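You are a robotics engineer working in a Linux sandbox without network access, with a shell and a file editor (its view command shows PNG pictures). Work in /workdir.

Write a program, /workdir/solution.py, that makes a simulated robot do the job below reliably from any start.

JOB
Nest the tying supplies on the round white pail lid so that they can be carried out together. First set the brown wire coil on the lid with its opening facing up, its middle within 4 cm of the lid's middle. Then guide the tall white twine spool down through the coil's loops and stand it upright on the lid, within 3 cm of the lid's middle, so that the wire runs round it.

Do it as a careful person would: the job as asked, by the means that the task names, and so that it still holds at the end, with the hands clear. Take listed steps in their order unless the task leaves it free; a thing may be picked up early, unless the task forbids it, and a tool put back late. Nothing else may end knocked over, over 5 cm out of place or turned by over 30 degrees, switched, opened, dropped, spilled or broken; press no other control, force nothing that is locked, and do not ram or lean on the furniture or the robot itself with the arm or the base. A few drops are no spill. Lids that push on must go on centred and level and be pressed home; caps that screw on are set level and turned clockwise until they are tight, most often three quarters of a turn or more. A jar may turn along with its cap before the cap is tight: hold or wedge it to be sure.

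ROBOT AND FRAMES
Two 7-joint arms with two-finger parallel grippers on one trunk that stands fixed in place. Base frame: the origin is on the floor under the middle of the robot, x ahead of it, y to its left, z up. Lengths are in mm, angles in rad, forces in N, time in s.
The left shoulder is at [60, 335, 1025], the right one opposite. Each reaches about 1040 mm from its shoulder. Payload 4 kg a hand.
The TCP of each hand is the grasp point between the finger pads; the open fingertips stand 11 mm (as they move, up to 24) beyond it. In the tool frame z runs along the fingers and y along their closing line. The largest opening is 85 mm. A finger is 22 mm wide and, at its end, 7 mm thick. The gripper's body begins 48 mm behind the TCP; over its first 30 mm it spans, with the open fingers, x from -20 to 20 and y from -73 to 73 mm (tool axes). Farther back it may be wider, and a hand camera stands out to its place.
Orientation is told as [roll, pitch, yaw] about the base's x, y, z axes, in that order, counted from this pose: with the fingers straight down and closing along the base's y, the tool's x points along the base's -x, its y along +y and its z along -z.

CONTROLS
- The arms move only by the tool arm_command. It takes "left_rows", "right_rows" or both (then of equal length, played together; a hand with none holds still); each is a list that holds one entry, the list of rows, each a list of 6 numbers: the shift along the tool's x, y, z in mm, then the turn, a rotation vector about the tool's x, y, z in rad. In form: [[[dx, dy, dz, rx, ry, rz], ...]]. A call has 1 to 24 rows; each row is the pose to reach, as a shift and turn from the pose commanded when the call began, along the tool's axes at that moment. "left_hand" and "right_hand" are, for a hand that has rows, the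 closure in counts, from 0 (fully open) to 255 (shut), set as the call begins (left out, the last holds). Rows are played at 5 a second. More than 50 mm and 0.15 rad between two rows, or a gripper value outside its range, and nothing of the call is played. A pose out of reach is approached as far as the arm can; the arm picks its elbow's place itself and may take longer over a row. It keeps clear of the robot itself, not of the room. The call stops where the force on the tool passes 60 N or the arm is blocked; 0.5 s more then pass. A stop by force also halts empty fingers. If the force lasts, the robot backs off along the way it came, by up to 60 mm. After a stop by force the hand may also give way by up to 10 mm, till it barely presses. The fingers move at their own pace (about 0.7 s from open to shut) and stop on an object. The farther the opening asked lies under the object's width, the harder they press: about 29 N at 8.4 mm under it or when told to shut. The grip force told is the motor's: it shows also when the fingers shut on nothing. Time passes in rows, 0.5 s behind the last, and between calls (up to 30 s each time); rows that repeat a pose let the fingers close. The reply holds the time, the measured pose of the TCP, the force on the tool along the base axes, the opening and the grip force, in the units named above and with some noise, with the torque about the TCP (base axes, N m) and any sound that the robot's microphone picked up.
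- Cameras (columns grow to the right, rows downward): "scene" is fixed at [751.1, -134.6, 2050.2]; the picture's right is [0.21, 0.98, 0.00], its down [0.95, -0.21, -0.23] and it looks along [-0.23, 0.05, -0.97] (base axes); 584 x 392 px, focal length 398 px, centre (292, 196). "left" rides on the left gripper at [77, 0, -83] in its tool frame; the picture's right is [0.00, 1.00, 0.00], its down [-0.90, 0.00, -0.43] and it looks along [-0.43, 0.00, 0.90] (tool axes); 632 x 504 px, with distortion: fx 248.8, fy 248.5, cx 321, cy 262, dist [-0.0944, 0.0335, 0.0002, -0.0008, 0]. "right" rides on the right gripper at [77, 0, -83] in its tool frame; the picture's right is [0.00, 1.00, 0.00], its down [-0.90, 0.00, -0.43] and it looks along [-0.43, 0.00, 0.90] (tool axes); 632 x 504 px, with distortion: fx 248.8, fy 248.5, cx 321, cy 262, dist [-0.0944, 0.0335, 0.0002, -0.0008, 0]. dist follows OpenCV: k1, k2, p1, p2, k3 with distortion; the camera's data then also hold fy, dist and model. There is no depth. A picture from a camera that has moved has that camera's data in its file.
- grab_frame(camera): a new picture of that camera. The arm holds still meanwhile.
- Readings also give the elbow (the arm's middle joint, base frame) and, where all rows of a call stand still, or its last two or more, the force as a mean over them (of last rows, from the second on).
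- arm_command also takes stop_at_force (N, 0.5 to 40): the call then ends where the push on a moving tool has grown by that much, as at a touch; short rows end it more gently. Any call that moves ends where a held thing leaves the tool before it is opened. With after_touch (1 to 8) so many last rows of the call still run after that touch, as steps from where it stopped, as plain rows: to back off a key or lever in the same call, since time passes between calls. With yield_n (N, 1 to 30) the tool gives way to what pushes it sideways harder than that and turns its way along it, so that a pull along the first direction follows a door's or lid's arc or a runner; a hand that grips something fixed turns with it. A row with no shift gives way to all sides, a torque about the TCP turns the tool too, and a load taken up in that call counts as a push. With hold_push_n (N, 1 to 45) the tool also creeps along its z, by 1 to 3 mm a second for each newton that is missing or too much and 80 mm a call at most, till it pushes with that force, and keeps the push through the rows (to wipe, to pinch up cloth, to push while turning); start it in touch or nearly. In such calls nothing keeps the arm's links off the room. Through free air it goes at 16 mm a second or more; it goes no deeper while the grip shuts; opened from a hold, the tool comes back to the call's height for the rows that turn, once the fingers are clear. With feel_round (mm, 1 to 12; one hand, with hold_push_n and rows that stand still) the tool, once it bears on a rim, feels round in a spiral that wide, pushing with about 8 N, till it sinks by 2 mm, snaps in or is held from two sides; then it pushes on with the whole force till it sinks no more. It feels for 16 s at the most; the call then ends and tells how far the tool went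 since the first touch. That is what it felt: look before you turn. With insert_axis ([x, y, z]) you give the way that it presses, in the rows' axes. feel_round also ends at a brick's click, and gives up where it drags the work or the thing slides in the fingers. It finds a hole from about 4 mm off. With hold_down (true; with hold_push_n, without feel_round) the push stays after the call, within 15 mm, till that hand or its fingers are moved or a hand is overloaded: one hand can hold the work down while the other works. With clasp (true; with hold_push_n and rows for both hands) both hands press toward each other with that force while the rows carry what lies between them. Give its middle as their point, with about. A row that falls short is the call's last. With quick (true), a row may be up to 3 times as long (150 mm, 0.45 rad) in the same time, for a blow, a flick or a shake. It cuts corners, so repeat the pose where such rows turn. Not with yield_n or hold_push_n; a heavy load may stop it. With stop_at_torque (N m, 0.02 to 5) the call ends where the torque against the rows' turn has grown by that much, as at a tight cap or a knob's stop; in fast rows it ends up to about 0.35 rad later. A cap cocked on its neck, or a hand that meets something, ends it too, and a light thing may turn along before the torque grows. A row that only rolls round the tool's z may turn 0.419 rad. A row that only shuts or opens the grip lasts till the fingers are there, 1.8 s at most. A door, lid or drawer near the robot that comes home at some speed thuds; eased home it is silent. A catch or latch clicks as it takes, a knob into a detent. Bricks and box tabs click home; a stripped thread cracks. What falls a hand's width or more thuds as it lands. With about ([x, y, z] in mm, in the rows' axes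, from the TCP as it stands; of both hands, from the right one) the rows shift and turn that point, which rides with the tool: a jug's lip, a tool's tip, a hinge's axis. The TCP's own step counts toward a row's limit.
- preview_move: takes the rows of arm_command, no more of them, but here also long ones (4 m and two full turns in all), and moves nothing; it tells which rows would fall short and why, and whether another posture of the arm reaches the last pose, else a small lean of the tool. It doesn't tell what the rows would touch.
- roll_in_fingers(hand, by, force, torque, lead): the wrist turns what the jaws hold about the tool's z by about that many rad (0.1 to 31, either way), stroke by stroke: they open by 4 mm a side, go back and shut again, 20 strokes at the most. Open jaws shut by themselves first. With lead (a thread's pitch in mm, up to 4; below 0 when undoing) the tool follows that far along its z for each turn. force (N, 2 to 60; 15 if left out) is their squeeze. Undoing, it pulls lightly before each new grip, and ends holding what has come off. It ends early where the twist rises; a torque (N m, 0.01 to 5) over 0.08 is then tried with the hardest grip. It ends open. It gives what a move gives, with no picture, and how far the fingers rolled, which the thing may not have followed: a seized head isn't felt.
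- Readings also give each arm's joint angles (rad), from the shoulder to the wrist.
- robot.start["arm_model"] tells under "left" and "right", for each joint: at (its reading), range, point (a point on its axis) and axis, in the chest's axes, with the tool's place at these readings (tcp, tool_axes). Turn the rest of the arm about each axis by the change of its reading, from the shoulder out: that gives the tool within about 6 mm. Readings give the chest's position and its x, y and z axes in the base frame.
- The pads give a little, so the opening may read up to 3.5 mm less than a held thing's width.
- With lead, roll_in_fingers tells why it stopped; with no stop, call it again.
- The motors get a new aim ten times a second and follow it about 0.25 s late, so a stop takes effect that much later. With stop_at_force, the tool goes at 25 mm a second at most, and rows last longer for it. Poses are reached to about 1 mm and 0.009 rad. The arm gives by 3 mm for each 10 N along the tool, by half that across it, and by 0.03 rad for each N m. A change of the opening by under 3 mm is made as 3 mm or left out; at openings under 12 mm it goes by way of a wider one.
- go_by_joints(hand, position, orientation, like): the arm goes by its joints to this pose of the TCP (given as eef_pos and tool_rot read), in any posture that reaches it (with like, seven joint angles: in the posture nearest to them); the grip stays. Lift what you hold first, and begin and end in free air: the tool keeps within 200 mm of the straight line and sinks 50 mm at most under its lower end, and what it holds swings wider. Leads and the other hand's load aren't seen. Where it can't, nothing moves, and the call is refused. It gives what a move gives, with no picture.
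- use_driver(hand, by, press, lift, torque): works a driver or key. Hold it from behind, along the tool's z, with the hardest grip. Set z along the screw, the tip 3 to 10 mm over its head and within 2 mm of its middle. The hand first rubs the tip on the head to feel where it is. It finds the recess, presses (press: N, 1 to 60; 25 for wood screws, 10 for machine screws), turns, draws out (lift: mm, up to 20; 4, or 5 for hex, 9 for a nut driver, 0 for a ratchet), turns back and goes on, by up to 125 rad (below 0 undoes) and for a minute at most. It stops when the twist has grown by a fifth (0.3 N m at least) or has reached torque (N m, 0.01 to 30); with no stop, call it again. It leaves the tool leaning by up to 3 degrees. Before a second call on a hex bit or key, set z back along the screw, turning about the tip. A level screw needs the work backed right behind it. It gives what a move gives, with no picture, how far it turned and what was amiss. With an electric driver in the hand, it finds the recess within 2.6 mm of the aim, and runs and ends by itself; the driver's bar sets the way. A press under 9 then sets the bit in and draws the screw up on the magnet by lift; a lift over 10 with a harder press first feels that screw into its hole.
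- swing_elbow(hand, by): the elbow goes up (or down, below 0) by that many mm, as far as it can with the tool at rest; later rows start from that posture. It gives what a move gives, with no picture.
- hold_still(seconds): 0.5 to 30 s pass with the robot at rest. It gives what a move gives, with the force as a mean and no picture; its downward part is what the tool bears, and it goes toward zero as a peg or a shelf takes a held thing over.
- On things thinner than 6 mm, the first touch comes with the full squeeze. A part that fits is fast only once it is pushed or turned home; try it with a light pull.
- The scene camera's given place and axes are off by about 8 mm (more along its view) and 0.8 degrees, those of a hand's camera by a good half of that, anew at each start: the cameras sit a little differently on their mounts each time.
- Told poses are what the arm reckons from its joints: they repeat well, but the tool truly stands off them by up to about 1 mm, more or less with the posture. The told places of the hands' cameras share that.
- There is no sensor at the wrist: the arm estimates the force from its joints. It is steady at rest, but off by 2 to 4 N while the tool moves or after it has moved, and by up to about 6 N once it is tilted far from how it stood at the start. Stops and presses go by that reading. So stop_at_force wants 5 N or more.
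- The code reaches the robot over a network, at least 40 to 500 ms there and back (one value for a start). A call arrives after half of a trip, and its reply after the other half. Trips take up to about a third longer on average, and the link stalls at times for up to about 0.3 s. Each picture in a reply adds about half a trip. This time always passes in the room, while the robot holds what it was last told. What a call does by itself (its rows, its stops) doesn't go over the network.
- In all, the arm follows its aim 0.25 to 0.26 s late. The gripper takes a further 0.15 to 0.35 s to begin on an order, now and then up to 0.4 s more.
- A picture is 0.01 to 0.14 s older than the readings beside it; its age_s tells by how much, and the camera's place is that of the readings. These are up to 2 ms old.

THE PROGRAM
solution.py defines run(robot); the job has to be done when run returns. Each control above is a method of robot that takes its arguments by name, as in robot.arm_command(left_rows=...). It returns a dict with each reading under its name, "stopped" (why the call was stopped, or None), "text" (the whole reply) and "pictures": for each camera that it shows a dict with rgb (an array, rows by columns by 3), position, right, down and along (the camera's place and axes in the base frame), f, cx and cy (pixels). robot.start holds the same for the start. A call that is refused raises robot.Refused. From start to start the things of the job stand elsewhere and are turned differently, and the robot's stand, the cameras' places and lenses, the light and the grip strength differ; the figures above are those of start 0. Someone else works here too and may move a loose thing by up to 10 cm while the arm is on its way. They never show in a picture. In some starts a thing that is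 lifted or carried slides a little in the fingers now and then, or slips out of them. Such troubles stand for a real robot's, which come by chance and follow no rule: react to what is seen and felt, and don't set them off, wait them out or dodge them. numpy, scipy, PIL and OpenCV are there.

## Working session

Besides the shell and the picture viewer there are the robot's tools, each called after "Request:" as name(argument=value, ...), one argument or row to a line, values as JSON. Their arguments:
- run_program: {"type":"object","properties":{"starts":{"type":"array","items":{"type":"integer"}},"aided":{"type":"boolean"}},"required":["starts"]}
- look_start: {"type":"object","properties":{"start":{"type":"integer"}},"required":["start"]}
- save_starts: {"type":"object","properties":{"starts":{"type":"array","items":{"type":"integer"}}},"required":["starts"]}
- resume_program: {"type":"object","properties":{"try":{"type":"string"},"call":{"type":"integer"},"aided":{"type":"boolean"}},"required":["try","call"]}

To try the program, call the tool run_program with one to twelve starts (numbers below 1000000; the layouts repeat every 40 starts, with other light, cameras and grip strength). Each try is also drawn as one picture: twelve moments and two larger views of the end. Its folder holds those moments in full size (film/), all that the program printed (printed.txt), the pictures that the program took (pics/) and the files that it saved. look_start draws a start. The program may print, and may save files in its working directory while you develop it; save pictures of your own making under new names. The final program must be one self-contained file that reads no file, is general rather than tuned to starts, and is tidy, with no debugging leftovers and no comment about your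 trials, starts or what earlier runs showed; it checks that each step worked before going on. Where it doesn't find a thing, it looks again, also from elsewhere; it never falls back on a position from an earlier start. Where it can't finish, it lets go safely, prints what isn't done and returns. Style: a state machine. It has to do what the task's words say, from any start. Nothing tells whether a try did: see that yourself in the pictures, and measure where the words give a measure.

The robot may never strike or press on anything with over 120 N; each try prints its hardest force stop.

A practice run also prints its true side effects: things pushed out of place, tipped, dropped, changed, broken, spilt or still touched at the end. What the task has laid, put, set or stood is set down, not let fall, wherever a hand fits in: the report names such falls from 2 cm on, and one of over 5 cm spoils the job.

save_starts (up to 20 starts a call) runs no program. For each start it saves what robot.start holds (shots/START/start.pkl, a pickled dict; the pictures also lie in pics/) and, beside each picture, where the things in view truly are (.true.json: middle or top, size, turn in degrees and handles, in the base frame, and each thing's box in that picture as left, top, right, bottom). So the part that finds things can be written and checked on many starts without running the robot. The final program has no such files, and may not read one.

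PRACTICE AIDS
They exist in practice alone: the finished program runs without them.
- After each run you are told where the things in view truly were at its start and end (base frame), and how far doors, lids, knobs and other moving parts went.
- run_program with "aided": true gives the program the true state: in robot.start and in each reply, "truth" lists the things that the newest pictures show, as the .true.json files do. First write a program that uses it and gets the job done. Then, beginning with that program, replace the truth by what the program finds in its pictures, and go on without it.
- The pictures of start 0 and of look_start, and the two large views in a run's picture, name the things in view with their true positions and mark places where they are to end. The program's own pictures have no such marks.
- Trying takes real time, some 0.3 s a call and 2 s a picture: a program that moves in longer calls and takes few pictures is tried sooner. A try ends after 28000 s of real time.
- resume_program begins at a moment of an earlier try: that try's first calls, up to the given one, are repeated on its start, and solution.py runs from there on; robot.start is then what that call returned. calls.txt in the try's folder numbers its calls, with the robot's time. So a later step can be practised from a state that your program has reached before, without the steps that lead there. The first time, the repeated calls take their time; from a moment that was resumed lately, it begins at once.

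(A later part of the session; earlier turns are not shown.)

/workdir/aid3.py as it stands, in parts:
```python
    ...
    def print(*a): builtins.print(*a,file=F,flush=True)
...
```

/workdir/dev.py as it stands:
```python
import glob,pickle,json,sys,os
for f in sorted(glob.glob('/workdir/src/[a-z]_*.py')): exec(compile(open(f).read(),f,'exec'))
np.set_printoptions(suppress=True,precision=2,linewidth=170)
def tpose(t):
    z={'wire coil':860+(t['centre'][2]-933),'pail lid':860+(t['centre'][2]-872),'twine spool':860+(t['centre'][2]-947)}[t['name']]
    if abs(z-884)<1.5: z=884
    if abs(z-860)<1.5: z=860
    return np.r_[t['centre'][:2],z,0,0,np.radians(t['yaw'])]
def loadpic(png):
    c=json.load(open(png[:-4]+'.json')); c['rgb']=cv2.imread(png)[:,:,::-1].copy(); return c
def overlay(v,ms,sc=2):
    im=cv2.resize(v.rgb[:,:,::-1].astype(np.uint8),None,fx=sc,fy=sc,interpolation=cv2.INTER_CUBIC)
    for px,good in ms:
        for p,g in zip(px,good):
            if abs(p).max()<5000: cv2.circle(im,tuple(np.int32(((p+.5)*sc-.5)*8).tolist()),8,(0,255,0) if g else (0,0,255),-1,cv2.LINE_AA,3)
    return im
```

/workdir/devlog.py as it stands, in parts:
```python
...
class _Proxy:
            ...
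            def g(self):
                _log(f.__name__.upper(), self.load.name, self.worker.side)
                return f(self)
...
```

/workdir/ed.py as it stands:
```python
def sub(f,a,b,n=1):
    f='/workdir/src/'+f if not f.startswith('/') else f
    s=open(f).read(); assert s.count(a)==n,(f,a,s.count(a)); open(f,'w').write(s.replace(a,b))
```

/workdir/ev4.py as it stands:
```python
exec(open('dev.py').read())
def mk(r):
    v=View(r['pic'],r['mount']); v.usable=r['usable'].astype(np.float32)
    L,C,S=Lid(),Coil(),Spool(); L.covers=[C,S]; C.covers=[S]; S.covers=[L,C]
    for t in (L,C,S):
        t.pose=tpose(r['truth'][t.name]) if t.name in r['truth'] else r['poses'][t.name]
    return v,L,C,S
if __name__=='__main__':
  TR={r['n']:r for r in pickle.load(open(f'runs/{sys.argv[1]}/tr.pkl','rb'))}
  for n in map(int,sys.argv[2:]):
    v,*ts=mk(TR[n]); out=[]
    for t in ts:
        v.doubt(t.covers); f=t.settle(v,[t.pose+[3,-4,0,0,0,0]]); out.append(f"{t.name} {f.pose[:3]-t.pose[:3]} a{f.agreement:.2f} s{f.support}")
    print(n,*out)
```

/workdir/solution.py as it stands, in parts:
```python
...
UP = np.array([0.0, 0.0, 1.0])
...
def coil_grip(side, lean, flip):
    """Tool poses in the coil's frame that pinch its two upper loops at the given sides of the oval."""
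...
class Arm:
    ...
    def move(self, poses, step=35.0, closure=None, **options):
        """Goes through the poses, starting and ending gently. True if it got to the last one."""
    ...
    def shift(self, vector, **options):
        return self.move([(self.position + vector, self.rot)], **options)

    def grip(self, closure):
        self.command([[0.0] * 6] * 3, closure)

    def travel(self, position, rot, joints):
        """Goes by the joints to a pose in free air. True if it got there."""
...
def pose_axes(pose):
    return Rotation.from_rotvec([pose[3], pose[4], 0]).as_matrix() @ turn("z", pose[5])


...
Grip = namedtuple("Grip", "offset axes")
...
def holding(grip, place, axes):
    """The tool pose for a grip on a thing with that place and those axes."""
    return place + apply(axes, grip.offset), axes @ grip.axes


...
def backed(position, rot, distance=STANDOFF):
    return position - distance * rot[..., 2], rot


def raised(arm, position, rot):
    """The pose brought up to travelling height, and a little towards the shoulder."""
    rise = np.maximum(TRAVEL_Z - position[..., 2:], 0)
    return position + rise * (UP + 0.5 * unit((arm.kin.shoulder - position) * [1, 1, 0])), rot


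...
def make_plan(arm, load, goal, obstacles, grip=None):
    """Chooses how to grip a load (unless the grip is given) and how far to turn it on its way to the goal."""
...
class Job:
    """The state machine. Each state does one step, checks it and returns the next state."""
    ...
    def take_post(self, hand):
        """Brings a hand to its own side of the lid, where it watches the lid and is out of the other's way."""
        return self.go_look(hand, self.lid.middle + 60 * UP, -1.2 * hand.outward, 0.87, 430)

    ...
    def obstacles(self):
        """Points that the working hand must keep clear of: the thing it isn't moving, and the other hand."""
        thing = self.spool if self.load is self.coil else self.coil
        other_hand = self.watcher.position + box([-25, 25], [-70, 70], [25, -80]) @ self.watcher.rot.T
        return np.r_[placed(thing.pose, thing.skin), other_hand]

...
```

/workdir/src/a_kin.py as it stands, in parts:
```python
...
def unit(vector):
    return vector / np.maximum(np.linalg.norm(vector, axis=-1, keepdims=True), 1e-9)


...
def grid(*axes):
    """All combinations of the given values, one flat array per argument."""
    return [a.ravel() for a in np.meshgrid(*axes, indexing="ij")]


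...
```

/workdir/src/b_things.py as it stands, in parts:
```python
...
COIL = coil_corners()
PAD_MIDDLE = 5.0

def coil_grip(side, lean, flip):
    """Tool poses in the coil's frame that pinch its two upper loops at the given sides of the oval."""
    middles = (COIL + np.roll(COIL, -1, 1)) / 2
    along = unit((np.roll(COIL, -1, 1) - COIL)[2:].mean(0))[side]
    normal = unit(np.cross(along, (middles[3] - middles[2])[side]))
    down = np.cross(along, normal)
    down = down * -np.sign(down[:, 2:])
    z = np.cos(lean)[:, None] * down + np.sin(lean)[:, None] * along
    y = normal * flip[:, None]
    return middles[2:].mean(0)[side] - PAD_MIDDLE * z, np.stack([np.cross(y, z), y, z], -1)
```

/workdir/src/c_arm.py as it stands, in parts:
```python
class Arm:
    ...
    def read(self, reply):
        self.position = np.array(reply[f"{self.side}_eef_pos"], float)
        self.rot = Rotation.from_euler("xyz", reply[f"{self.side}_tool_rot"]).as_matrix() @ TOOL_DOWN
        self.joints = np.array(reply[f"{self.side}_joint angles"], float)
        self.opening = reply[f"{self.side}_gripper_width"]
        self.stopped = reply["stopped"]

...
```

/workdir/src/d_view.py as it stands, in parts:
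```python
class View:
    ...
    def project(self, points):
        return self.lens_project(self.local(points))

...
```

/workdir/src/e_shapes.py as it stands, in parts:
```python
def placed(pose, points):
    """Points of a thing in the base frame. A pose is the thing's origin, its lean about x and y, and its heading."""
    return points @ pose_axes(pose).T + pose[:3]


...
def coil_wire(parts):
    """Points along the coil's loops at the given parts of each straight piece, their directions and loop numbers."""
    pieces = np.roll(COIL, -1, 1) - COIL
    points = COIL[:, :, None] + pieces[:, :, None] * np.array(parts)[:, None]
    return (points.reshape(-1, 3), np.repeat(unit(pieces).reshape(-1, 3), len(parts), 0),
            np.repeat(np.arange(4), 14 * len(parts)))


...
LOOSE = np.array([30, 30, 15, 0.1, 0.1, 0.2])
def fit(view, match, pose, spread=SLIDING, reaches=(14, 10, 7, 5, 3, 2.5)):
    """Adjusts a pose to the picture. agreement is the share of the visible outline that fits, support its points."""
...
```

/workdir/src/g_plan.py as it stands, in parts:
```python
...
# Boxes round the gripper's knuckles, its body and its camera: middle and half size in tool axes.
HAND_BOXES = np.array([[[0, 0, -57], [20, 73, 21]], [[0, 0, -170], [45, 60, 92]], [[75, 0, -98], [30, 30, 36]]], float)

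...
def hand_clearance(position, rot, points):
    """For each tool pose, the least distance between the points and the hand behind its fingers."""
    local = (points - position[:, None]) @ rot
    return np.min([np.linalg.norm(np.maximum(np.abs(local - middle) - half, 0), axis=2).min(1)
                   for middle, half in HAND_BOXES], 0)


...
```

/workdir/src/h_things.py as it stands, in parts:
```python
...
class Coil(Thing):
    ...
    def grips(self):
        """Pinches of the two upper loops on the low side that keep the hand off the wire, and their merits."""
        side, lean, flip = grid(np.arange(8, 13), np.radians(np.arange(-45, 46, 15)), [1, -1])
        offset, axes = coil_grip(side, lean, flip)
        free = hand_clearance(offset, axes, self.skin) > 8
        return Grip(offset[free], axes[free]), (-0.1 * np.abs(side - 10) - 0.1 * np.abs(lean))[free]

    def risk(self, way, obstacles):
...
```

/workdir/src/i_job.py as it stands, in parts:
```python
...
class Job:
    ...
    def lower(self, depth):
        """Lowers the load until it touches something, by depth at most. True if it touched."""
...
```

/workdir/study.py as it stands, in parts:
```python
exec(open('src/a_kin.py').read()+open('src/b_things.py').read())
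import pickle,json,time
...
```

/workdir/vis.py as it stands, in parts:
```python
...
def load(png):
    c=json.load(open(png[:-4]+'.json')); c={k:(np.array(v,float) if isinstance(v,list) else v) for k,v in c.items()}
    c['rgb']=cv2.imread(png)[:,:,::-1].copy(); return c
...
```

```bash
cd /workdir && cat > sm.py <<'E'
# sm.py prefix : per run the state sequence, NO-sightings, min agreement, stops
import sys,glob,re
for d in sorted(glob.glob(f'/workdir/runs/{sys.argv[1]}_*'),key=lambda d:int(re.findall(r'\d+',d)[-1])):
    L=open(d+'/log.txt').read().split('\n')
    st=[l.split()[0] for l in L if l[:1].isupper()]
    std='SURVEY FIND_LID FIND_LOAD CHOOSE_GRIP APPROACH PICK_UP CARRY ALIGN SET_DOWN CHECK FIND_LOAD CHOOSE_GRIP APPROACH PICK_UP CARRY ALIGN SET_DOWN CHECK'.split()
    lo={}
    for l in L:
        m=re.search(r'see (\w+) .* a([\d.]+) s(\d+) *(NO)?',l)
        if m and not m[4]: a,s=lo.get(m[1],(9,999)); lo[m[1]]=(min(a,float(m[2])),min(s,int(m[3])))
    no=sum(l.endswith('NO') for l in L)
    odd=[l.split()[0]+':'+l.split('): ')[-1][:25] for l in L if 'stopped' in l and 'force on the tool changed' not in l or 'REFUSED' in l or "['" in l or '["' in l]
    print(d.split('_')[-1],'std' if st==std else ' '.join(s[:5].lower()+s[-1:].lower()*(s[:4]=='FIND') for s in st[2:]),' '.join(f'{k[0]}{a}/{s}' for k,(a,s) in lo.items()),f'NO{no}' if no else '',*odd)
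E
python3 sm.py 010; lg(){ sed 's/  */ /g; s/F \[[^]]*\]//; s/\. / /g; s/\.\]/]/g' runs/$1/log.txt | cut -c1-170; }; lg 010_start10 | awk '/^CARRY spool/{exit} {print}' | grep -v plan | head -130
```

```text
start1 std l0.96/51 c0.91/51 s0.98/67 
start2 std l0.92/53 c0.95/52 s0.97/60 
start3 std l0.84/54 c0.94/75 s0.96/59 
start4 std l0.97/56 c0.94/63 s0.94/65 
start5 std l0.87/58 c0.81/61 s0.95/63 
start6 std l0.8/51 c0.95/57 s0.9/57 NO11
start7 std l0.96/51 c0.95/61 s0.98/63 
start8 std l0.92/50 c0.92/55 s1.0/68 
start9 std l0.94/48 c0.83/59 s0.99/56 
start10 find_d choos appro pick_ carry align set_d check find_d choos appro pick_ carry align set_d check find_d choos appro pick_ carry align set_d check l0.84/58 c0.71/58 s0.97/59  #30:    #30 arm_c right t56 [ #32:    #32 arm_c right t59 [ #33:    #33 arm_c right t60 [
start11 std l0.94/57 c0.91/51 s0.9/56 
start13 std l0.92/49 c0.85/57 s0.97/61 
SURVEY coil right
FIND_LID coil right
 #1 go_by left t5 [ 276.5 323 1125.6] w 85.1  
 #2 look left coil:[ 525 -434 933] y108 t0 lid:[396 38 872] y-17 t0 spool:[492 462 947] y-3 t0
 see lid (395,40,859 l0 h0) a0.93 s84 
FIND_LOAD coil right
 #3 go_by right t13 [ 335.3 -388.6 1125.4] w 85.1  
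 #4 look right coil:[ 525 -434 933] y108 t0 lid:[396 38 872] y-17 t0 spool:[492 462 947] y-3 t0
 see coil (524,-433,860 l0 h108) a0.96 s145 
CHOOSE_GRIP coil right
 #5 go_by left t15 [ 286.1 320.4 1125.5] w 85.1  
APPROACH coil right
 #6 go_by right t22 [ 525.6 -404.4 1149.7] w 85.1  
 #7 arm_c right t24 [ 583.6 -413.5 1035 ] w 85.1  
 #8 look right coil:[ 525 -434 933] y108 t0 lid:[396 38 872] y-17 t0 spool:[492 462 947] y-3 t0
 see coil (525,-434,860 l0 h108) a1.00 s94 
 #9 arm_c right t26 [ 590.9 -412.7 980.1] w 85.1  
 #10 look right coil:[ 525 -434 933] y108 t0 lid:[396 38 872] y-17 t0 spool:[492 462 947] y-3 t0
 see coil (525,-434,861 l0 h108) a1.00 s65 
 #11 arm_c right t27 [ 591.2 -413.2 982 ] w 51.8  
 #12 arm_c right t30 [ 598.4 -409.9 932.2] w 51.8  
PICK_UP coil right
 #13 look right coil:[ 525 -434 933] y108 t0 lid:[396 38 872] y-17 t0 spool:[492 462 947] y-3 t0
 #14 arm_c right t32 [ 598.2 -409.7 932.1] w 4.8  
 #15 arm_c right t33 [ 598.7 -410.5 985.1] w 4.8  
CARRY coil right
 #16 look left coil:[ 525 -434 982] y108 t1 lid:[396 38 872] y-17 t0 spool:[492 462 947] y-3 t0
 see lid (395,40,858 l0 h0) a0.89 s80 
 #17 arm_c right t38 [469 65.1 985.2] w 4.5  
ALIGN coil right
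 #18 look left coil:[398 42 968] y108 t8 lid:[396 46 872] y-20 t0 spool:[492 462 947] y-3 t0
 see lid (395,48,858 l0 h0) a0.91 s64 
 see coil (400,65,901 l8 h109) a0.71 s85 
 #19 arm_c right t41 [475.5 46.6 987.3] w 4.5  
 #20 look left coil:[404 25 970] y108 t9 lid:[396 46 872] y-20 t0 spool:[492 462 947] y-3 t0
 see lid (395,47,857 l0 h0) a1.00 s70 
 see coil (403,54,903 l7 h108) a0.74 s93 
 #21 arm_c right t43 [478.5 41.2 988.8] w 4.5  
 #22 look left coil:[407 20 971] y107 t9 lid:[396 46 872] y-20 t0 spool:[492 462 947] y-3 t0
 see lid (396,47,857 l0 h0) a0.93 s65 
 see coil (406,51,905 l8 h107) a0.73 s97 
 #23 arm_c right t45 [479.1 39.6 987.5] w 4.5  
 #24 look left coil:[407 19 970] y107 t9 lid:[396 46 872] y-20 t0 spool:[492 462 947] y-3 t0
 see lid (396,46,856 l0 h0) a0.96 s67 
 see coil (406,50,904 l8 h107) a0.72 s100 
 #25 arm_c right t48 [479.7 37.8 987.4] w 4.5  
SET_DOWN coil right
 #26 arm_c right t49 [479.9 38 983.5] w 4.5  
 #27 arm_c right t51 [479.7 38.4 964.1] w 4.5  stopped in row 8 (right hand): the force on the tool changed by as much as 
 #28 arm_c right t52 [479.8 38.3 964.1] w 4.5  stopped in row 4 (right hand): the force on the tool changed by as much as 
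 #29 arm_c right t55 [479.4 38 964.5] w 52.5  
 #30 arm_c right t56 [ 497.1 38.2 1005.9] w 51.8  ['right hand out of reach, approached as far as the arm can: row 5 (row 5: joint 6 at its end (1 is at the shoul']
 #31 arm_c right t58 [ 497.1 38.1 1005.6] w 85.1  
 #32 arm_c right t59 [ 486.5 29.9 1030.2] w 85.1  ['right hand out of reach, approached as far as the arm can: row 2 (row 2: joint 6 at its end (1 is at the shoul']
CHECK coil right
 #33 arm_c right t60 [ 478.2 23.9 1047.2] w 85.1  ['right hand out of reach, approached as far as the arm can: row 2 (row 2: joint 6 at its end (1 is at the shoul']
 #34 go_by right t65 [ 287.1 -234.7 1125.9] w 85.1  
 #35 look left coil:[428 24 957] y107 t0 lid:[416 50 872] y-20 t0 spool:[492 462 947] y-3 t0
 see lid (415,53,858 l0 h-0) a0.84 s74 
 see coil (428,24,882 l0 h107) a1.00 s154 
 #36 look right coil:[428 24 957] y107 t0 lid:[416 50 872] y-20 t0 spool:[492 462 947] y-3 t0
 see lid (415,48,860 l0 h-0) a0.98 s65 
 see coil (428,24,884 l0 h107) a0.99 s160 
FIND_LOAD coil right
 #37 go_by right t73 [ 299.2 -99.6 1125.8] w 85.1  
 #38 look right coil:[428 24 957] y107 t0 lid:[416 50 872] y-20 t0 spool:[492 462 947] y-3 t0
 see coil (427,24,884 l0 h107) a0.99 s155 
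CHOOSE_GRIP coil right
 #39 go_by left t75 [ 306.1 328.1 1126.2] w 85.1  
APPROACH coil right
 #40 go_by right t80 [ 451.3 12.6 1149.9] w 85.1  
 #41 arm_c right t82 [ 485.8 43.3 1058.2] w 85.1  
 #42 look right coil:[428 24 957] y107 t0 lid:[416 50 872] y-20 t0 spool:[492 462 947] y-3 t0
 see coil (427,24,885 l0 h107) a0.95 s79 
 #43 arm_c right t83 [ 494.1 44.4 1005.5] w 85.1  
 #44 look right coil:[428 24 957] y107 t0 lid:[416 50 872] y-20 t0 spool:[492 462 947] y-3 t0
 see coil (427,24,885 l0 h107) a0.94 s58 
 #45 arm_c right t85 [ 493 45.5 1005.7] w 51.8  
 #46 arm_c right t88 [501 46.7 955.2] w 51.8  
PICK_UP coil right
 #47 look right coil:[428 24 957] y107 t0 lid:[416 50 872] y-20 t0 spool:[492 462 947] y-3 t0
 #48 arm_c right t90 [501.1 47.2 955.5] w 4.8  
 #49 arm_c right t91 [500.8 48 984.8] w 4.8  
CARRY coil right
 #50 look left coil:[427 25 985] y107 t1 lid:[416 50 872] y-20 t0 spool:[492 462 947] y-3 t0
 see lid (415,53,859 l0 h0) a0.93 s65 
 #51 arm_c right t93 [489 76.1 985 ] w 4.8  
ALIGN coil right
 #52 look left coil:[415 53 985] y107 t1 lid:[416 50 872] y-20 t0 spool:[492 462 947] y-3 t0
 see lid (415,52,858 l0 h0) a0.98 s62 
 see coil (416,53,911 l1 h107) a0.98 s115 
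SET_DOWN coil right
 #53 arm_c right t95 [489.2 76.1 955.6] w 4.8  stopped in row 10 (right hand): the force on the tool changed by as much as 
 #54 arm_c right t97 [488.1 75.4 955.9] w 52.5  
 #55 arm_c right t100 [ 473.4 71 1059.5] w 52.5  
 #56 arm_c right t101 [ 473.3 71.1 1059.5] w 85.1  
 #57 arm_c right t103 [ 441.3 39.7 1150.3] w 85.1  
CHECK coil right
 #58 go_by right t108 [ 305.5 -227.4 1125.6] w 85.1  
 #59 look left coil:[415 53 957] y107 t0 lid:[416 50 872] y-20 t0 spool:[492 462 947] y-3 t0
 see lid (415,53,858 l0 h0) a0.95 s62 
 see coil (416,53,882 l0 h107) a0.97 s148 
FIND_LOAD spool right
 #60 go_by left t115 [ 333.1 416.1 1140.8] w 85.1  
 #61 look left coil:[415 53 957] y107 t0 lid:[416 50 872] y-20 t0 spool:[492 462 947] y-3 t0
 see spool (490,462,860 l0 h-0) a1.00 s90 
CHOOSE_GRIP spool right
APPROACH spool left
 #62 go_by left t122 [ 409.1 493.7 1149.7] w 85.1  
 #63 arm_c left t123 [ 442.9 509.4 1077.4] w 85.1  
 #64 look left coil:[415 53 957] y107 t0 lid:[416 50 872] y-20 t0 spool:[492 462 947] y-3 t0
 see spool (490,463,860 l0 h0) a0.97 s87 
 #65 arm_c left t124 [ 463.3 489.3 1043 ] w 85.1  
 #66 look left coil:[415 53 957] y107 t0 lid:[416 50 872] y-20 t0 spool:[492 462 947] y-3 t0
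 see spool (490,462,860 l0 h0) a0.97 s87 
 #67 arm_c left t126 [ 463.1 489.4 1043.1] w 85.1  
 #68 arm_c left t129 [490.3 461.8 996.9] w 85.1  
PICK_UP spool left
 #69 look left coil:[415 53 957] y107 t0 lid:[416 50 872] y-20 t0 spool:[492 462 947] y-3 t0
 #70 arm_c left t130 [490.2 462.3 997.2] w 79.4  
 #71 arm_c left t133 [ 489.7 463.3 1193.3] w 79.4  
```

```bash
cd /workdir && python3 - <<'E'
exec(open('ev4.py').read().split("if __name__")[0])
TR={r['n']:r for r in pickle.load(open('runs/010_start10/tr.pkl','rb'))}
ims=[]
for n in (18,20,24):
    r=TR[n]; v,L,C,S=mk(r); p,R,o=r['other']; print(n,'tool z',R[:,2],'y',R[:,1],r['truth']['coil'])
    tp=tpose(r['truth']['coil'])
    fs=[fit(v,match_coil,tp+[0,dy,dz,lx,0,0],LOOSE) for dy in(-15,0,15) for dz in (0,-10) for lx in (-.15,0,.15)]
    f=max(fs,key=lambda f:f.agreement*f.support); print(f, sorted(round(g.agreement,2) for g in fs))
    im=cv2.resize(v.rgb[:270,190:450,::-1].astype(np.uint8),None,fx=2.4,fy=2.4,interpolation=cv2.INTER_CUBIC)
    cv2.polylines(im,list(((v.project(placed(f.pose,COIL))-[190,0]+.5)*2.4).astype(np.int32)),True,(0,255,0),1)
    ims.append(im)
cv2.imwrite('a.png',np.hstack(ims))
E
grep -A3 '#1[5-7] ' runs/010_start10/log.txt | cut -c1-200 | grep -v look
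```

```text
18 tool z [ 0.14  0.05 -0.99] y [0.94 0.31 0.15] {'name': 'wire coil', 'centre': [398.0, 42.0, 968.0], 'size': [308.0, 183.0, 147.0], 'yaw': 108.0, 'tilt': 8, 'foot_top_z': [882.0, 1054.0]}
Fit(pose=array([408.18,  45.21, 894.92,   0.05,  -0.13,   1.89]), agreement=np.float64(0.9747899159663865), support=np.int64(116)) [np.float64(0.34), np.float64(0.34), np.float64(0.54), np.float64(0.54), np.float64(0.6), np.float64(0.7), np.float64(0.7), np.float64(0.71), np.float64(0.71), np.float64(0.72), np.float64(0.72), np.float64(0.72), np.float64(0.86), np.float64(0.97), np.float64(0.97), np.float64(0.97), np.float64(0.97), np.float64(0.97)]
20 tool z [ 0.    0.07 -1.  ] y [0.95 0.3  0.02] {'name': 'wire coil', 'centre': [404.0, 25.0, 970.0], 'size': [308.0, 183.0, 147.0], 'yaw': 108.0, 'tilt': 9, 'foot_top_z': [875.0, 1065.0]}
Fit(pose=array([412.27,  33.02, 897.4 ,   0.11,  -0.11,   1.88]), agreement=np.float64(0.9841269841269841), support=np.int64(124)) [np.float64(0.22), np.float64(0.28), np.float64(0.29), np.float64(0.29), np.float64(0.36), np.float64(0.53), np.float64(0.55), np.float64(0.63), np.float64(0.72), np.float64(0.72), np.float64(0.73), np.float64(0.73), np.float64(0.98), np.float64(0.98), np.float64(0.98), np.float64(0.98), np.float64(0.98), np.float64(0.98)]
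24 tool z [-0.26  0.01 -0.97] y [ 0.92  0.3  -0.25] {'name': 'wire coil', 'centre': [407.0, 19.0, 970.0], 'size': [308.0, 183.0, 147.0], 'yaw': 107.0, 'tilt': 9, 'foot_top_z': [875.0, 1065.0]}
Fit(pose=array([414.92,  26.99, 897.19,   0.11,  -0.11,   1.86]), agreement=np.float64(0.9856115107913669), support=np.int64(137)) [np.float64(0.26), np.float64(0.26), np.float64(0.29), np.float64(0.38), np.float64(0.51), np.float64(0.53), np.float64(0.62), np.float64(0.71), np.float64(0.71), np.float64(0.73), np.float64(0.73), np.float64(0.74), np.float64(0.99), np.float64(0.99), np.float64(0.99), np.float64(0.99), np.float64(0.99), np.float64(0.99)]
    #15 arm_c right t33 [ 598.7 -410.5  985.1] w 4.8 F [-1.  -1.1 -3.3]  
CARRY coil right
      see lid (395,40,858 l0 h0) a0.89 s80 
      plan (array([ -0. , -77.5,  70.9]), array([-0. , -0.2, -1. ]), 0, array([-0.2,  0.5, -0.1,  1.4, -0.1,  1.1,  2.1]))
    #17 arm_c right t38 [469.   65.1 985.2] w 4.5 F [ 0.  -1.2 -2.7]  
ALIGN coil right
      see lid (395,48,858 l0 h0) a0.91 s64 
```

View /workdir/a.png

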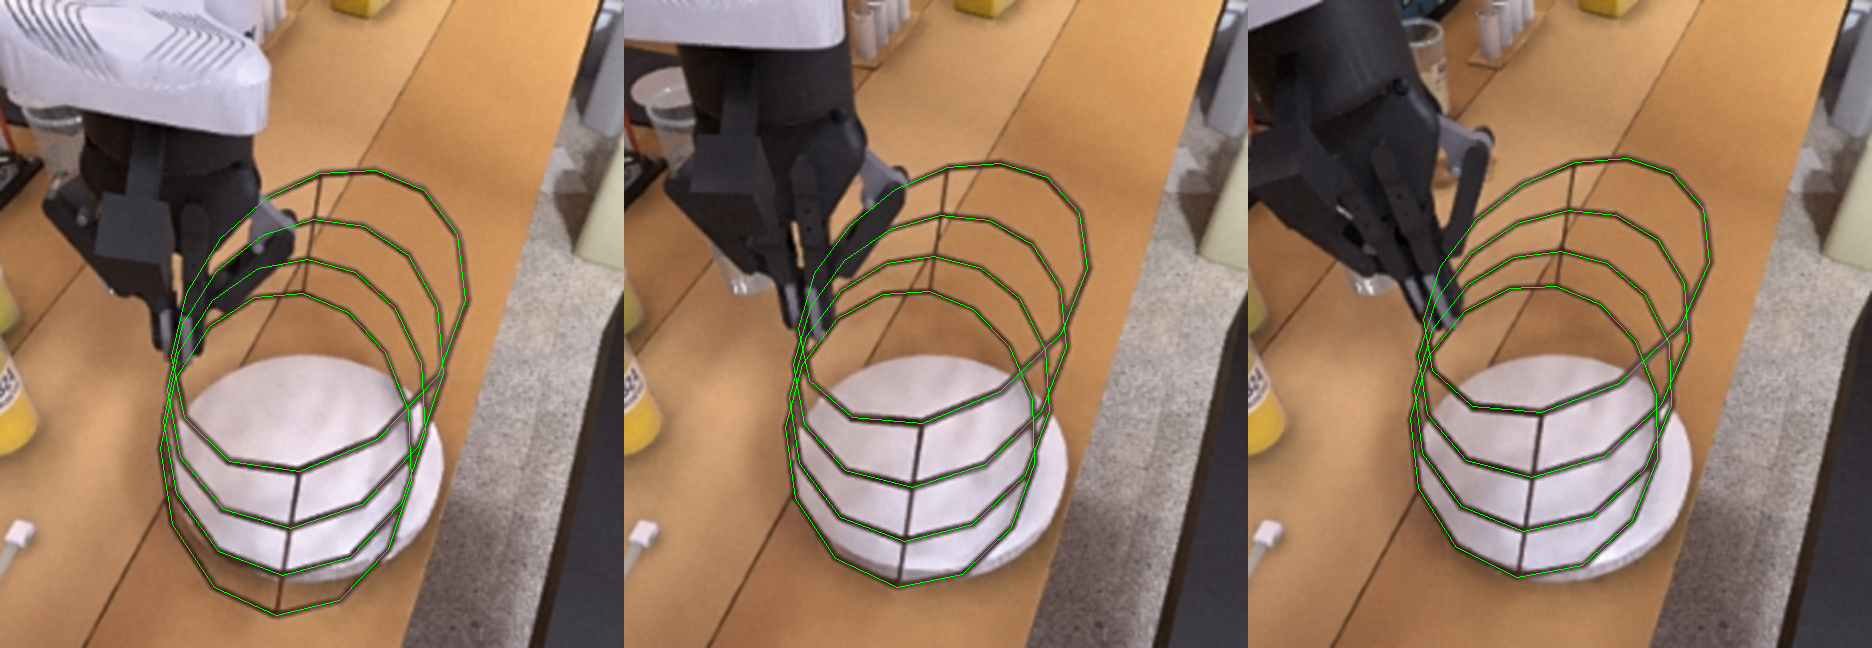

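```bash
cd /workdir && cat > slide.py <<'E'
import sys,glob,re,pickle,numpy as np
np.set_printoptions(suppress=True,precision=0)
for d in sorted(glob.glob(f'/workdir/runs/{sys.argv[1]}_*'),key=lambda d:int(re.findall(r'\d+',d)[-1])):
    out=[]; ref={}
    for r in pickle.load(open(d+'/tr.pkl','rb')):
        for (p,R,o) in ((*r['tool'],r['opening']),r['other']):
            for n,t in r['truth'].items():
                c=np.array(t['centre'])
                if n=='coil' and 3<o<9 or n=='spool' and 50<o<84 and np.linalg.norm(c-p)<120:
                    out.append(f"{n[0]}{c[2]-p[2]:.0f}/t{t['tilt']}/{o}")
    print(d.split('_')[-1],*out)
E
python3 slide.py 010; lg(){ sed 's/  */ /g; s/F \[[^]]*\]//; s/\. / /g; s/\.\]/]/g' runs/$1/log.txt | cut -c1-120; }; lg 010_start6 | awk '/^FIND_LOAD spool/{p=1} /^CHOOSE_GRIP spool/{exit} p{print}' | grep -v look | head -40
```

```text
start1 c-0/t1/4.8 c-0/t1/4.8 s-49/t0/79.7 s-49/t0/79.7
start2 c-3/t1/4.7 c-4/t2/4.7 c-4/t0/4.7 s-50/t0/79.2 s-50/t1/79.2
start3 c-1/t1/4.8 c-0/t1/5.2 s-49/t1/79.6 s-49/t0/79.6
start4 c-1/t1/4.8 c-4/t0/4.8 s-53/t1/79.2 s-53/t1/79.2
start5 c-2/t1/4.8 c-2/t1/4.8 c0/t0/4.8 s-49/t0/79.5 s-50/t0/79.5
start6 c-1/t1/4.8 c-0/t0/4.8 c1/t1/4.8 s-48/t0/79.2 s-47/t0/79.2
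start7 c2/t1/4.8 c3/t0/4.8 s-50/t1/79.6 s-50/t0/79.6
start8 c-2/t1/4.8 c-0/t1/4.8 s-50/t1/78.8 s-50/t1/78.8
start9 c0/t1/4.8 c-1/t0/4.8 s-49/t0/79.6 s-51/t1/79.2
start10 c-3/t1/4.8 c-17/t8/4.5 c-17/t9/4.5 c-18/t9/4.5 c-18/t9/4.5 c0/t1/4.8 c0/t1/4.8 s-49/t1/79.4 s-60/t1/78.7
start11 c1/t1/4.9 c1/t0/4.9 c1/t0/4.9 s-50/t0/79.1 s-49/t0/79.1
start13 c-0/t1/4.8 c-4/t0/4.8 s-50/t0/80.1 s-50/t0/79.5
FIND_LOAD spool right
 #28 go_by right t61 [ 512.6 -231.8 1133.8] w 85.3  
 see spool (751,-205,860 l0 h-0) a0.28 s25 NO
 #30 go_by right t66 [ 590.4 -356.1 1134.1] w 85.3  
 see spool (728,-207,860 l0 h0) a0.31 s28 NO
 #32 go_by right t71 [ 497.8 -186.1 1134.1] w 85.3  
 see spool (728,-205,859 l0 h-0) a0.41 s37 NO
 #34 go_by right t74 [ 486.5 -350.3 1134.4] w 85.3  
 see spool (741,-201,859 l0 h0) a0.32 s29 NO
 #36 go_by right t76 [ 310.7 -201.5 1126 ] w 85.3  
 see spool (370,-42,884 l0 h0) a0.89 s32 NO
 #38 go_by right t78 [ 310 -348.8 1140.6] w 85.3  
 see spool (302,-368,860 l0 h-0) a0.26 s23 NO
 #40 go_by left t86 [ 497 185.8 1134.5] w 85.3  
 see spool (768,-34,860 l0 h0) a0.35 s28 NO
 #42 go_by left t88 [ 310 201 1125.6] w 85.3  
 see spool (405,112,883 l0 h-0) a1.00 s32 NO
 #44 go_by right t91 [ 503.8 -517.4 1133.8] w 85.3  
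 see spool (835,-599,860 l0 h0) a0.38 s29 NO
 #46 go_by right t93 [ 320.2 -501.8 1126.1] w 85.3  
 see spool (577,-610,860 l0 h-0) a0.18 s14 NO
 #48 go_by left t95 [ 487.2 350.3 1134.1] w 85.3  
 see spool (764,179,859 l0 h-0) a0.29 s26 NO
 #50 go_by left t98 [ 309.6 348 1140.9] w 85.3  
 see spool (421,511,860 l0 h-0) a0.90 s81 
```

```bash
cd /workdir && cat > exp1.py <<'E'

def run(robot):
    J=Job(robot); T={t['name']:t for t in robot.start['truth']}
    def tp(t): return np.r_[t['centre'][:2],860,0,0,np.radians(t['yaw'])]
    J.coil.pose=tp(T['wire coil']); J.lid.pose=tp(T['pail lid']); J.spool.pose=tp(T['twine spool'])
    H=J.right; J.take_post(J.left)
    p=make_plan(H,J.coil,J.lid.middle,J.obstacles()); flip=np.sign(p.grip.axes[1,1])*np.sign(coil_grip(np.array([10]),np.zeros(1),np.ones(1))[1][0,1,1])
    H.travel(*raised(H,*backed(*holding(p.grip,J.coil.pose[:3],pose_axes(J.coil.pose)))),p.joints)
    def truth():
        return [t for t in robot.grab_frame(camera='right')['truth'] if t['name']=='wire coil'][0]
    pose=J.coil.pose
    for lean,ds in ((0,(-9,-6,-3,3,6,9,12,16,20,25,30)),(30,(-12,-9,-6,6,9,12,16,20))):
        out=[]
        for d in ds:
            o,a=coil_grip(np.array([10]),np.radians([lean]),np.array([flip])); down=coil_grip(np.array([10]),np.zeros(1),np.array([flip]))[1][0,:,2]
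            g=Grip(o[0]+d*down,a[0]); G=holding(g,pose[:3],pose_axes(pose))
            H.move([backed(*G,60)],closure=100); H.move([G],step=12); z0=H.position[2]; H.grip(255); w0=H.opening
            H.shift(60*UP,step=18); t=truth(); out.append(f"{d}: w{w0}/{H.opening} t{t['tilt']} dz{t['centre'][2]-933-(H.position[2]-z0):.0f}")
            H.shift((z0-H.position[2])*UP,step=12); H.grip(100); H.move([backed(H.position,H.rot,60)],step=20); pose=tp(truth())
        print(lean,' | '.join(out))
E
cat src/[a-z]_*.py exp1.py > solution.py
```

```text
(no output)
```

Request:
run_program(
  starts=[9],
  aided=true,
)

```text
start 9: the program ran to its end; ended at 263 s after 173 calls; force stops 0; side effects: none; picture: runs/011_start9/film.png
truly, at the start (base frame, mm): wire coil middle [491.0, -344.0, 933.0], turned -80.0 degrees; pail lid middle [479.0, 18.0, 872.0], turned -150.0 degrees; twine spool middle [615.0, 436.0, 947.0], turned 143.0 degrees; lye beaker middle [694.0, -189.0, 895.0], turned -96.0 degrees; magnetic stir bar middle [704.0, -281.0, 864.0], turned -106.0 degrees; fuel beaker middle [725.0, 9.0, 908.0], turned -96.0 degrees; methanol beaker middle [773.0, -298.0, 908.0], turned -96.0 degrees; oil beaker middle [803.0, -110.0, 908.0], turned -96.0 degrees
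truly, at the end (base frame, mm): wire coil middle [487.0, -349.0, 933.0], turned -79.0 degrees; pail lid middle [479.0, 18.0, 872.0], turned -150.0 degrees; twine spool middle [615.0, 436.0, 947.0], turned 143.0 degrees; magnetic stir bar middle [704.0, -281.0, 864.0], turned -106.0 degrees; lye beaker middle [694.0, -189.0, 895.0], turned -96.0 degrees; methanol beaker middle [773.0, -298.0, 908.0], turned -96.0 degrees; titration beaker middle [751.0, -507.0, 898.0], turned -96.0 degrees; glass stirring rod middle [668.0, 183.0, 864.0], turned 176.0 degrees; tag roll middle [728.0, 330.0, 885.0], turned 174.0 degrees; sealed oil tube middle [716.0, -654.0, 919.0], turned 174.0 degrees
0 -9: w4.4/4.4 t24 dz-32 | -6: w4.4/4.4 t2 dz-3 | -3: w4.8/4.8 t1 dz-2 | 3: w4.8/4.8 t1 dz-2 | 6: w4.8/4.8 t1 dz-9 | 9: w4.8/4.8 t3 dz-5 | 12: w4.4/4.4 t3 dz-5 | 16: w4.4/4.4 t4 dz-6 | 20: w4.4/4.4 t1 dz-2 | 25: w4.8/4.8 t1 dz-2 | 30: w4.8/4.8 t1 dz-2
30 -12: w4.8/4.8 t23 dz-31 | -9: w4.4/4.4 t1 dz-2 | -6: w4.8/4.8 t0 dz-1 | 6: w4.8/4.8 t1 dz-2 | 9: w4.8/4.8 t1 dz-2 | 12: w4.8/4.8 t3 dz-5 | 16: w4.8/4.8 t2 dz-3 | 20: w4.8/4.8 t1 dz-1
```

```bash
cd /workdir && python3 - <<'E'
from ed import sub
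s=open('src/b_things.py').read()
i=s.index('def coil_grip')
s=s[:i]+'''def coil_grip(side, loop, lean, flip):
    """Tool poses in the coil's frame that pinch a loop and the one above it at the given sides of the oval."""
    middles = (COIL + np.roll(COIL, -1, 1)) / 2
    lower, upper = middles[loop, side], middles[loop + 1, side]
    pieces = np.roll(COIL, -1, 1) - COIL
    along = unit(pieces[loop, side] + pieces[loop + 1, side])
    normal = unit(np.cross(along, upper - lower))
    down = np.cross(along, normal)
    down = down * -np.sign(down[:, 2:])
    z = np.cos(lean)[:, None] * down + np.sin(lean)[:, None] * along
    y = normal * flip[:, None]
    return (lower + upper) / 2 - PAD_MIDDLE * z, np.stack([np.cross(y, z), y, z], -1)
'''
open('src/b_things.py','w').write(s)
sub('g_plan.py','[[0, 0, -57], [20, 73, 21]]','[[0, 0, -63], [20, 73, 15]]')
sub('h_things.py','''        """Pinches of the two upper loops on the low side that keep the hand off the wire, and their merits."""
        side, lean, flip = grid(np.arange(8, 13), np.radians(np.arange(-45, 46, 15)), [1, -1])
        offset, axes = coil_grip(side, lean, flip)
        free = hand_clearance(offset, axes, self.skin) > 8
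        return Grip(offset[free], axes[free]), (-0.1 * np.abs(side - 10) - 0.1 * np.abs(lean))[free]
''','''        """Pinches of two loops on the low side that keep the hand off the wire, and their merits.

        Deep ones are best: the top loop then lies between the fingers too and keeps the coil level."""
        side, loop, lean, flip = grid(np.arange(8, 13), [1, 2], np.radians(np.arange(-45, 46, 15)), [1, -1])
        offset, axes = coil_grip(side, loop, lean, flip)
        free = hand_clearance(offset, axes, coil_wire(np.arange(8) / 8)[0]) > 8
        merits = -0.1 * np.abs(side - 10) - 0.1 * np.abs(lean) - 0.3 * loop
        return Grip(offset[free], axes[free]), merits[free]
''')
E
python3 - <<'E'
exec(open('/workdir/dev.py').read())
side, loop, lean, flip = grid(np.arange(8, 13), [1, 2], np.radians(np.arange(-45, 46, 15)), [1])
o,a=coil_grip(side,loop,lean,flip); print(hand_clearance(o,a,coil_wire(np.arange(8)/8)[0]).reshape(10,7).round())
E
python3 - <<'E'
import cv2,pickle,numpy as np
TR={r['n']:r for r in pickle.load(open('/workdir/runs/010_start9/tr.pkl','rb'))}
TR2={r['n']:r for r in pickle.load(open('/workdir/runs/010_start13/tr.pkl','rb'))}
import glob
ims=[]
for s in (1,2,9,13):
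    T=[r for r in pickle.load(open(f'/workdir/runs/010_start{s}/tr.pkl','rb')) if 3<r['other'][2]<9][1]
    ims.append(cv2.resize(np.asarray(T['pic']['rgb'])[:200,200:440,2::-1],None,fx=2,fy=2,interpolation=cv2.INTER_CUBIC))
cv2.imwrite('/workdir/a.png',np.hstack(ims))
E
```

```text
[[ 0.  0.  0.  5.  0.  0.  0.]
 [ 0.  0. 14. 34. 15.  4.  0.]
 [ 0.  0.  0. 11.  3.  0.  0.]
 [ 0.  0.  8. 36. 30.  8.  0.]
 [ 0.  0.  0.  9.  7.  0.  0.]
 [ 0.  0.  7. 32. 32. 20.  1.]
 [ 0.  0.  0.  2.  7.  0.  0.]
 [ 0.  0. 10. 28. 32. 20.  3.]
 [ 0.  0.  0.  0.  4.  0.  0.]
 [ 0.  4. 14. 28. 30. 18.  0.]]
```

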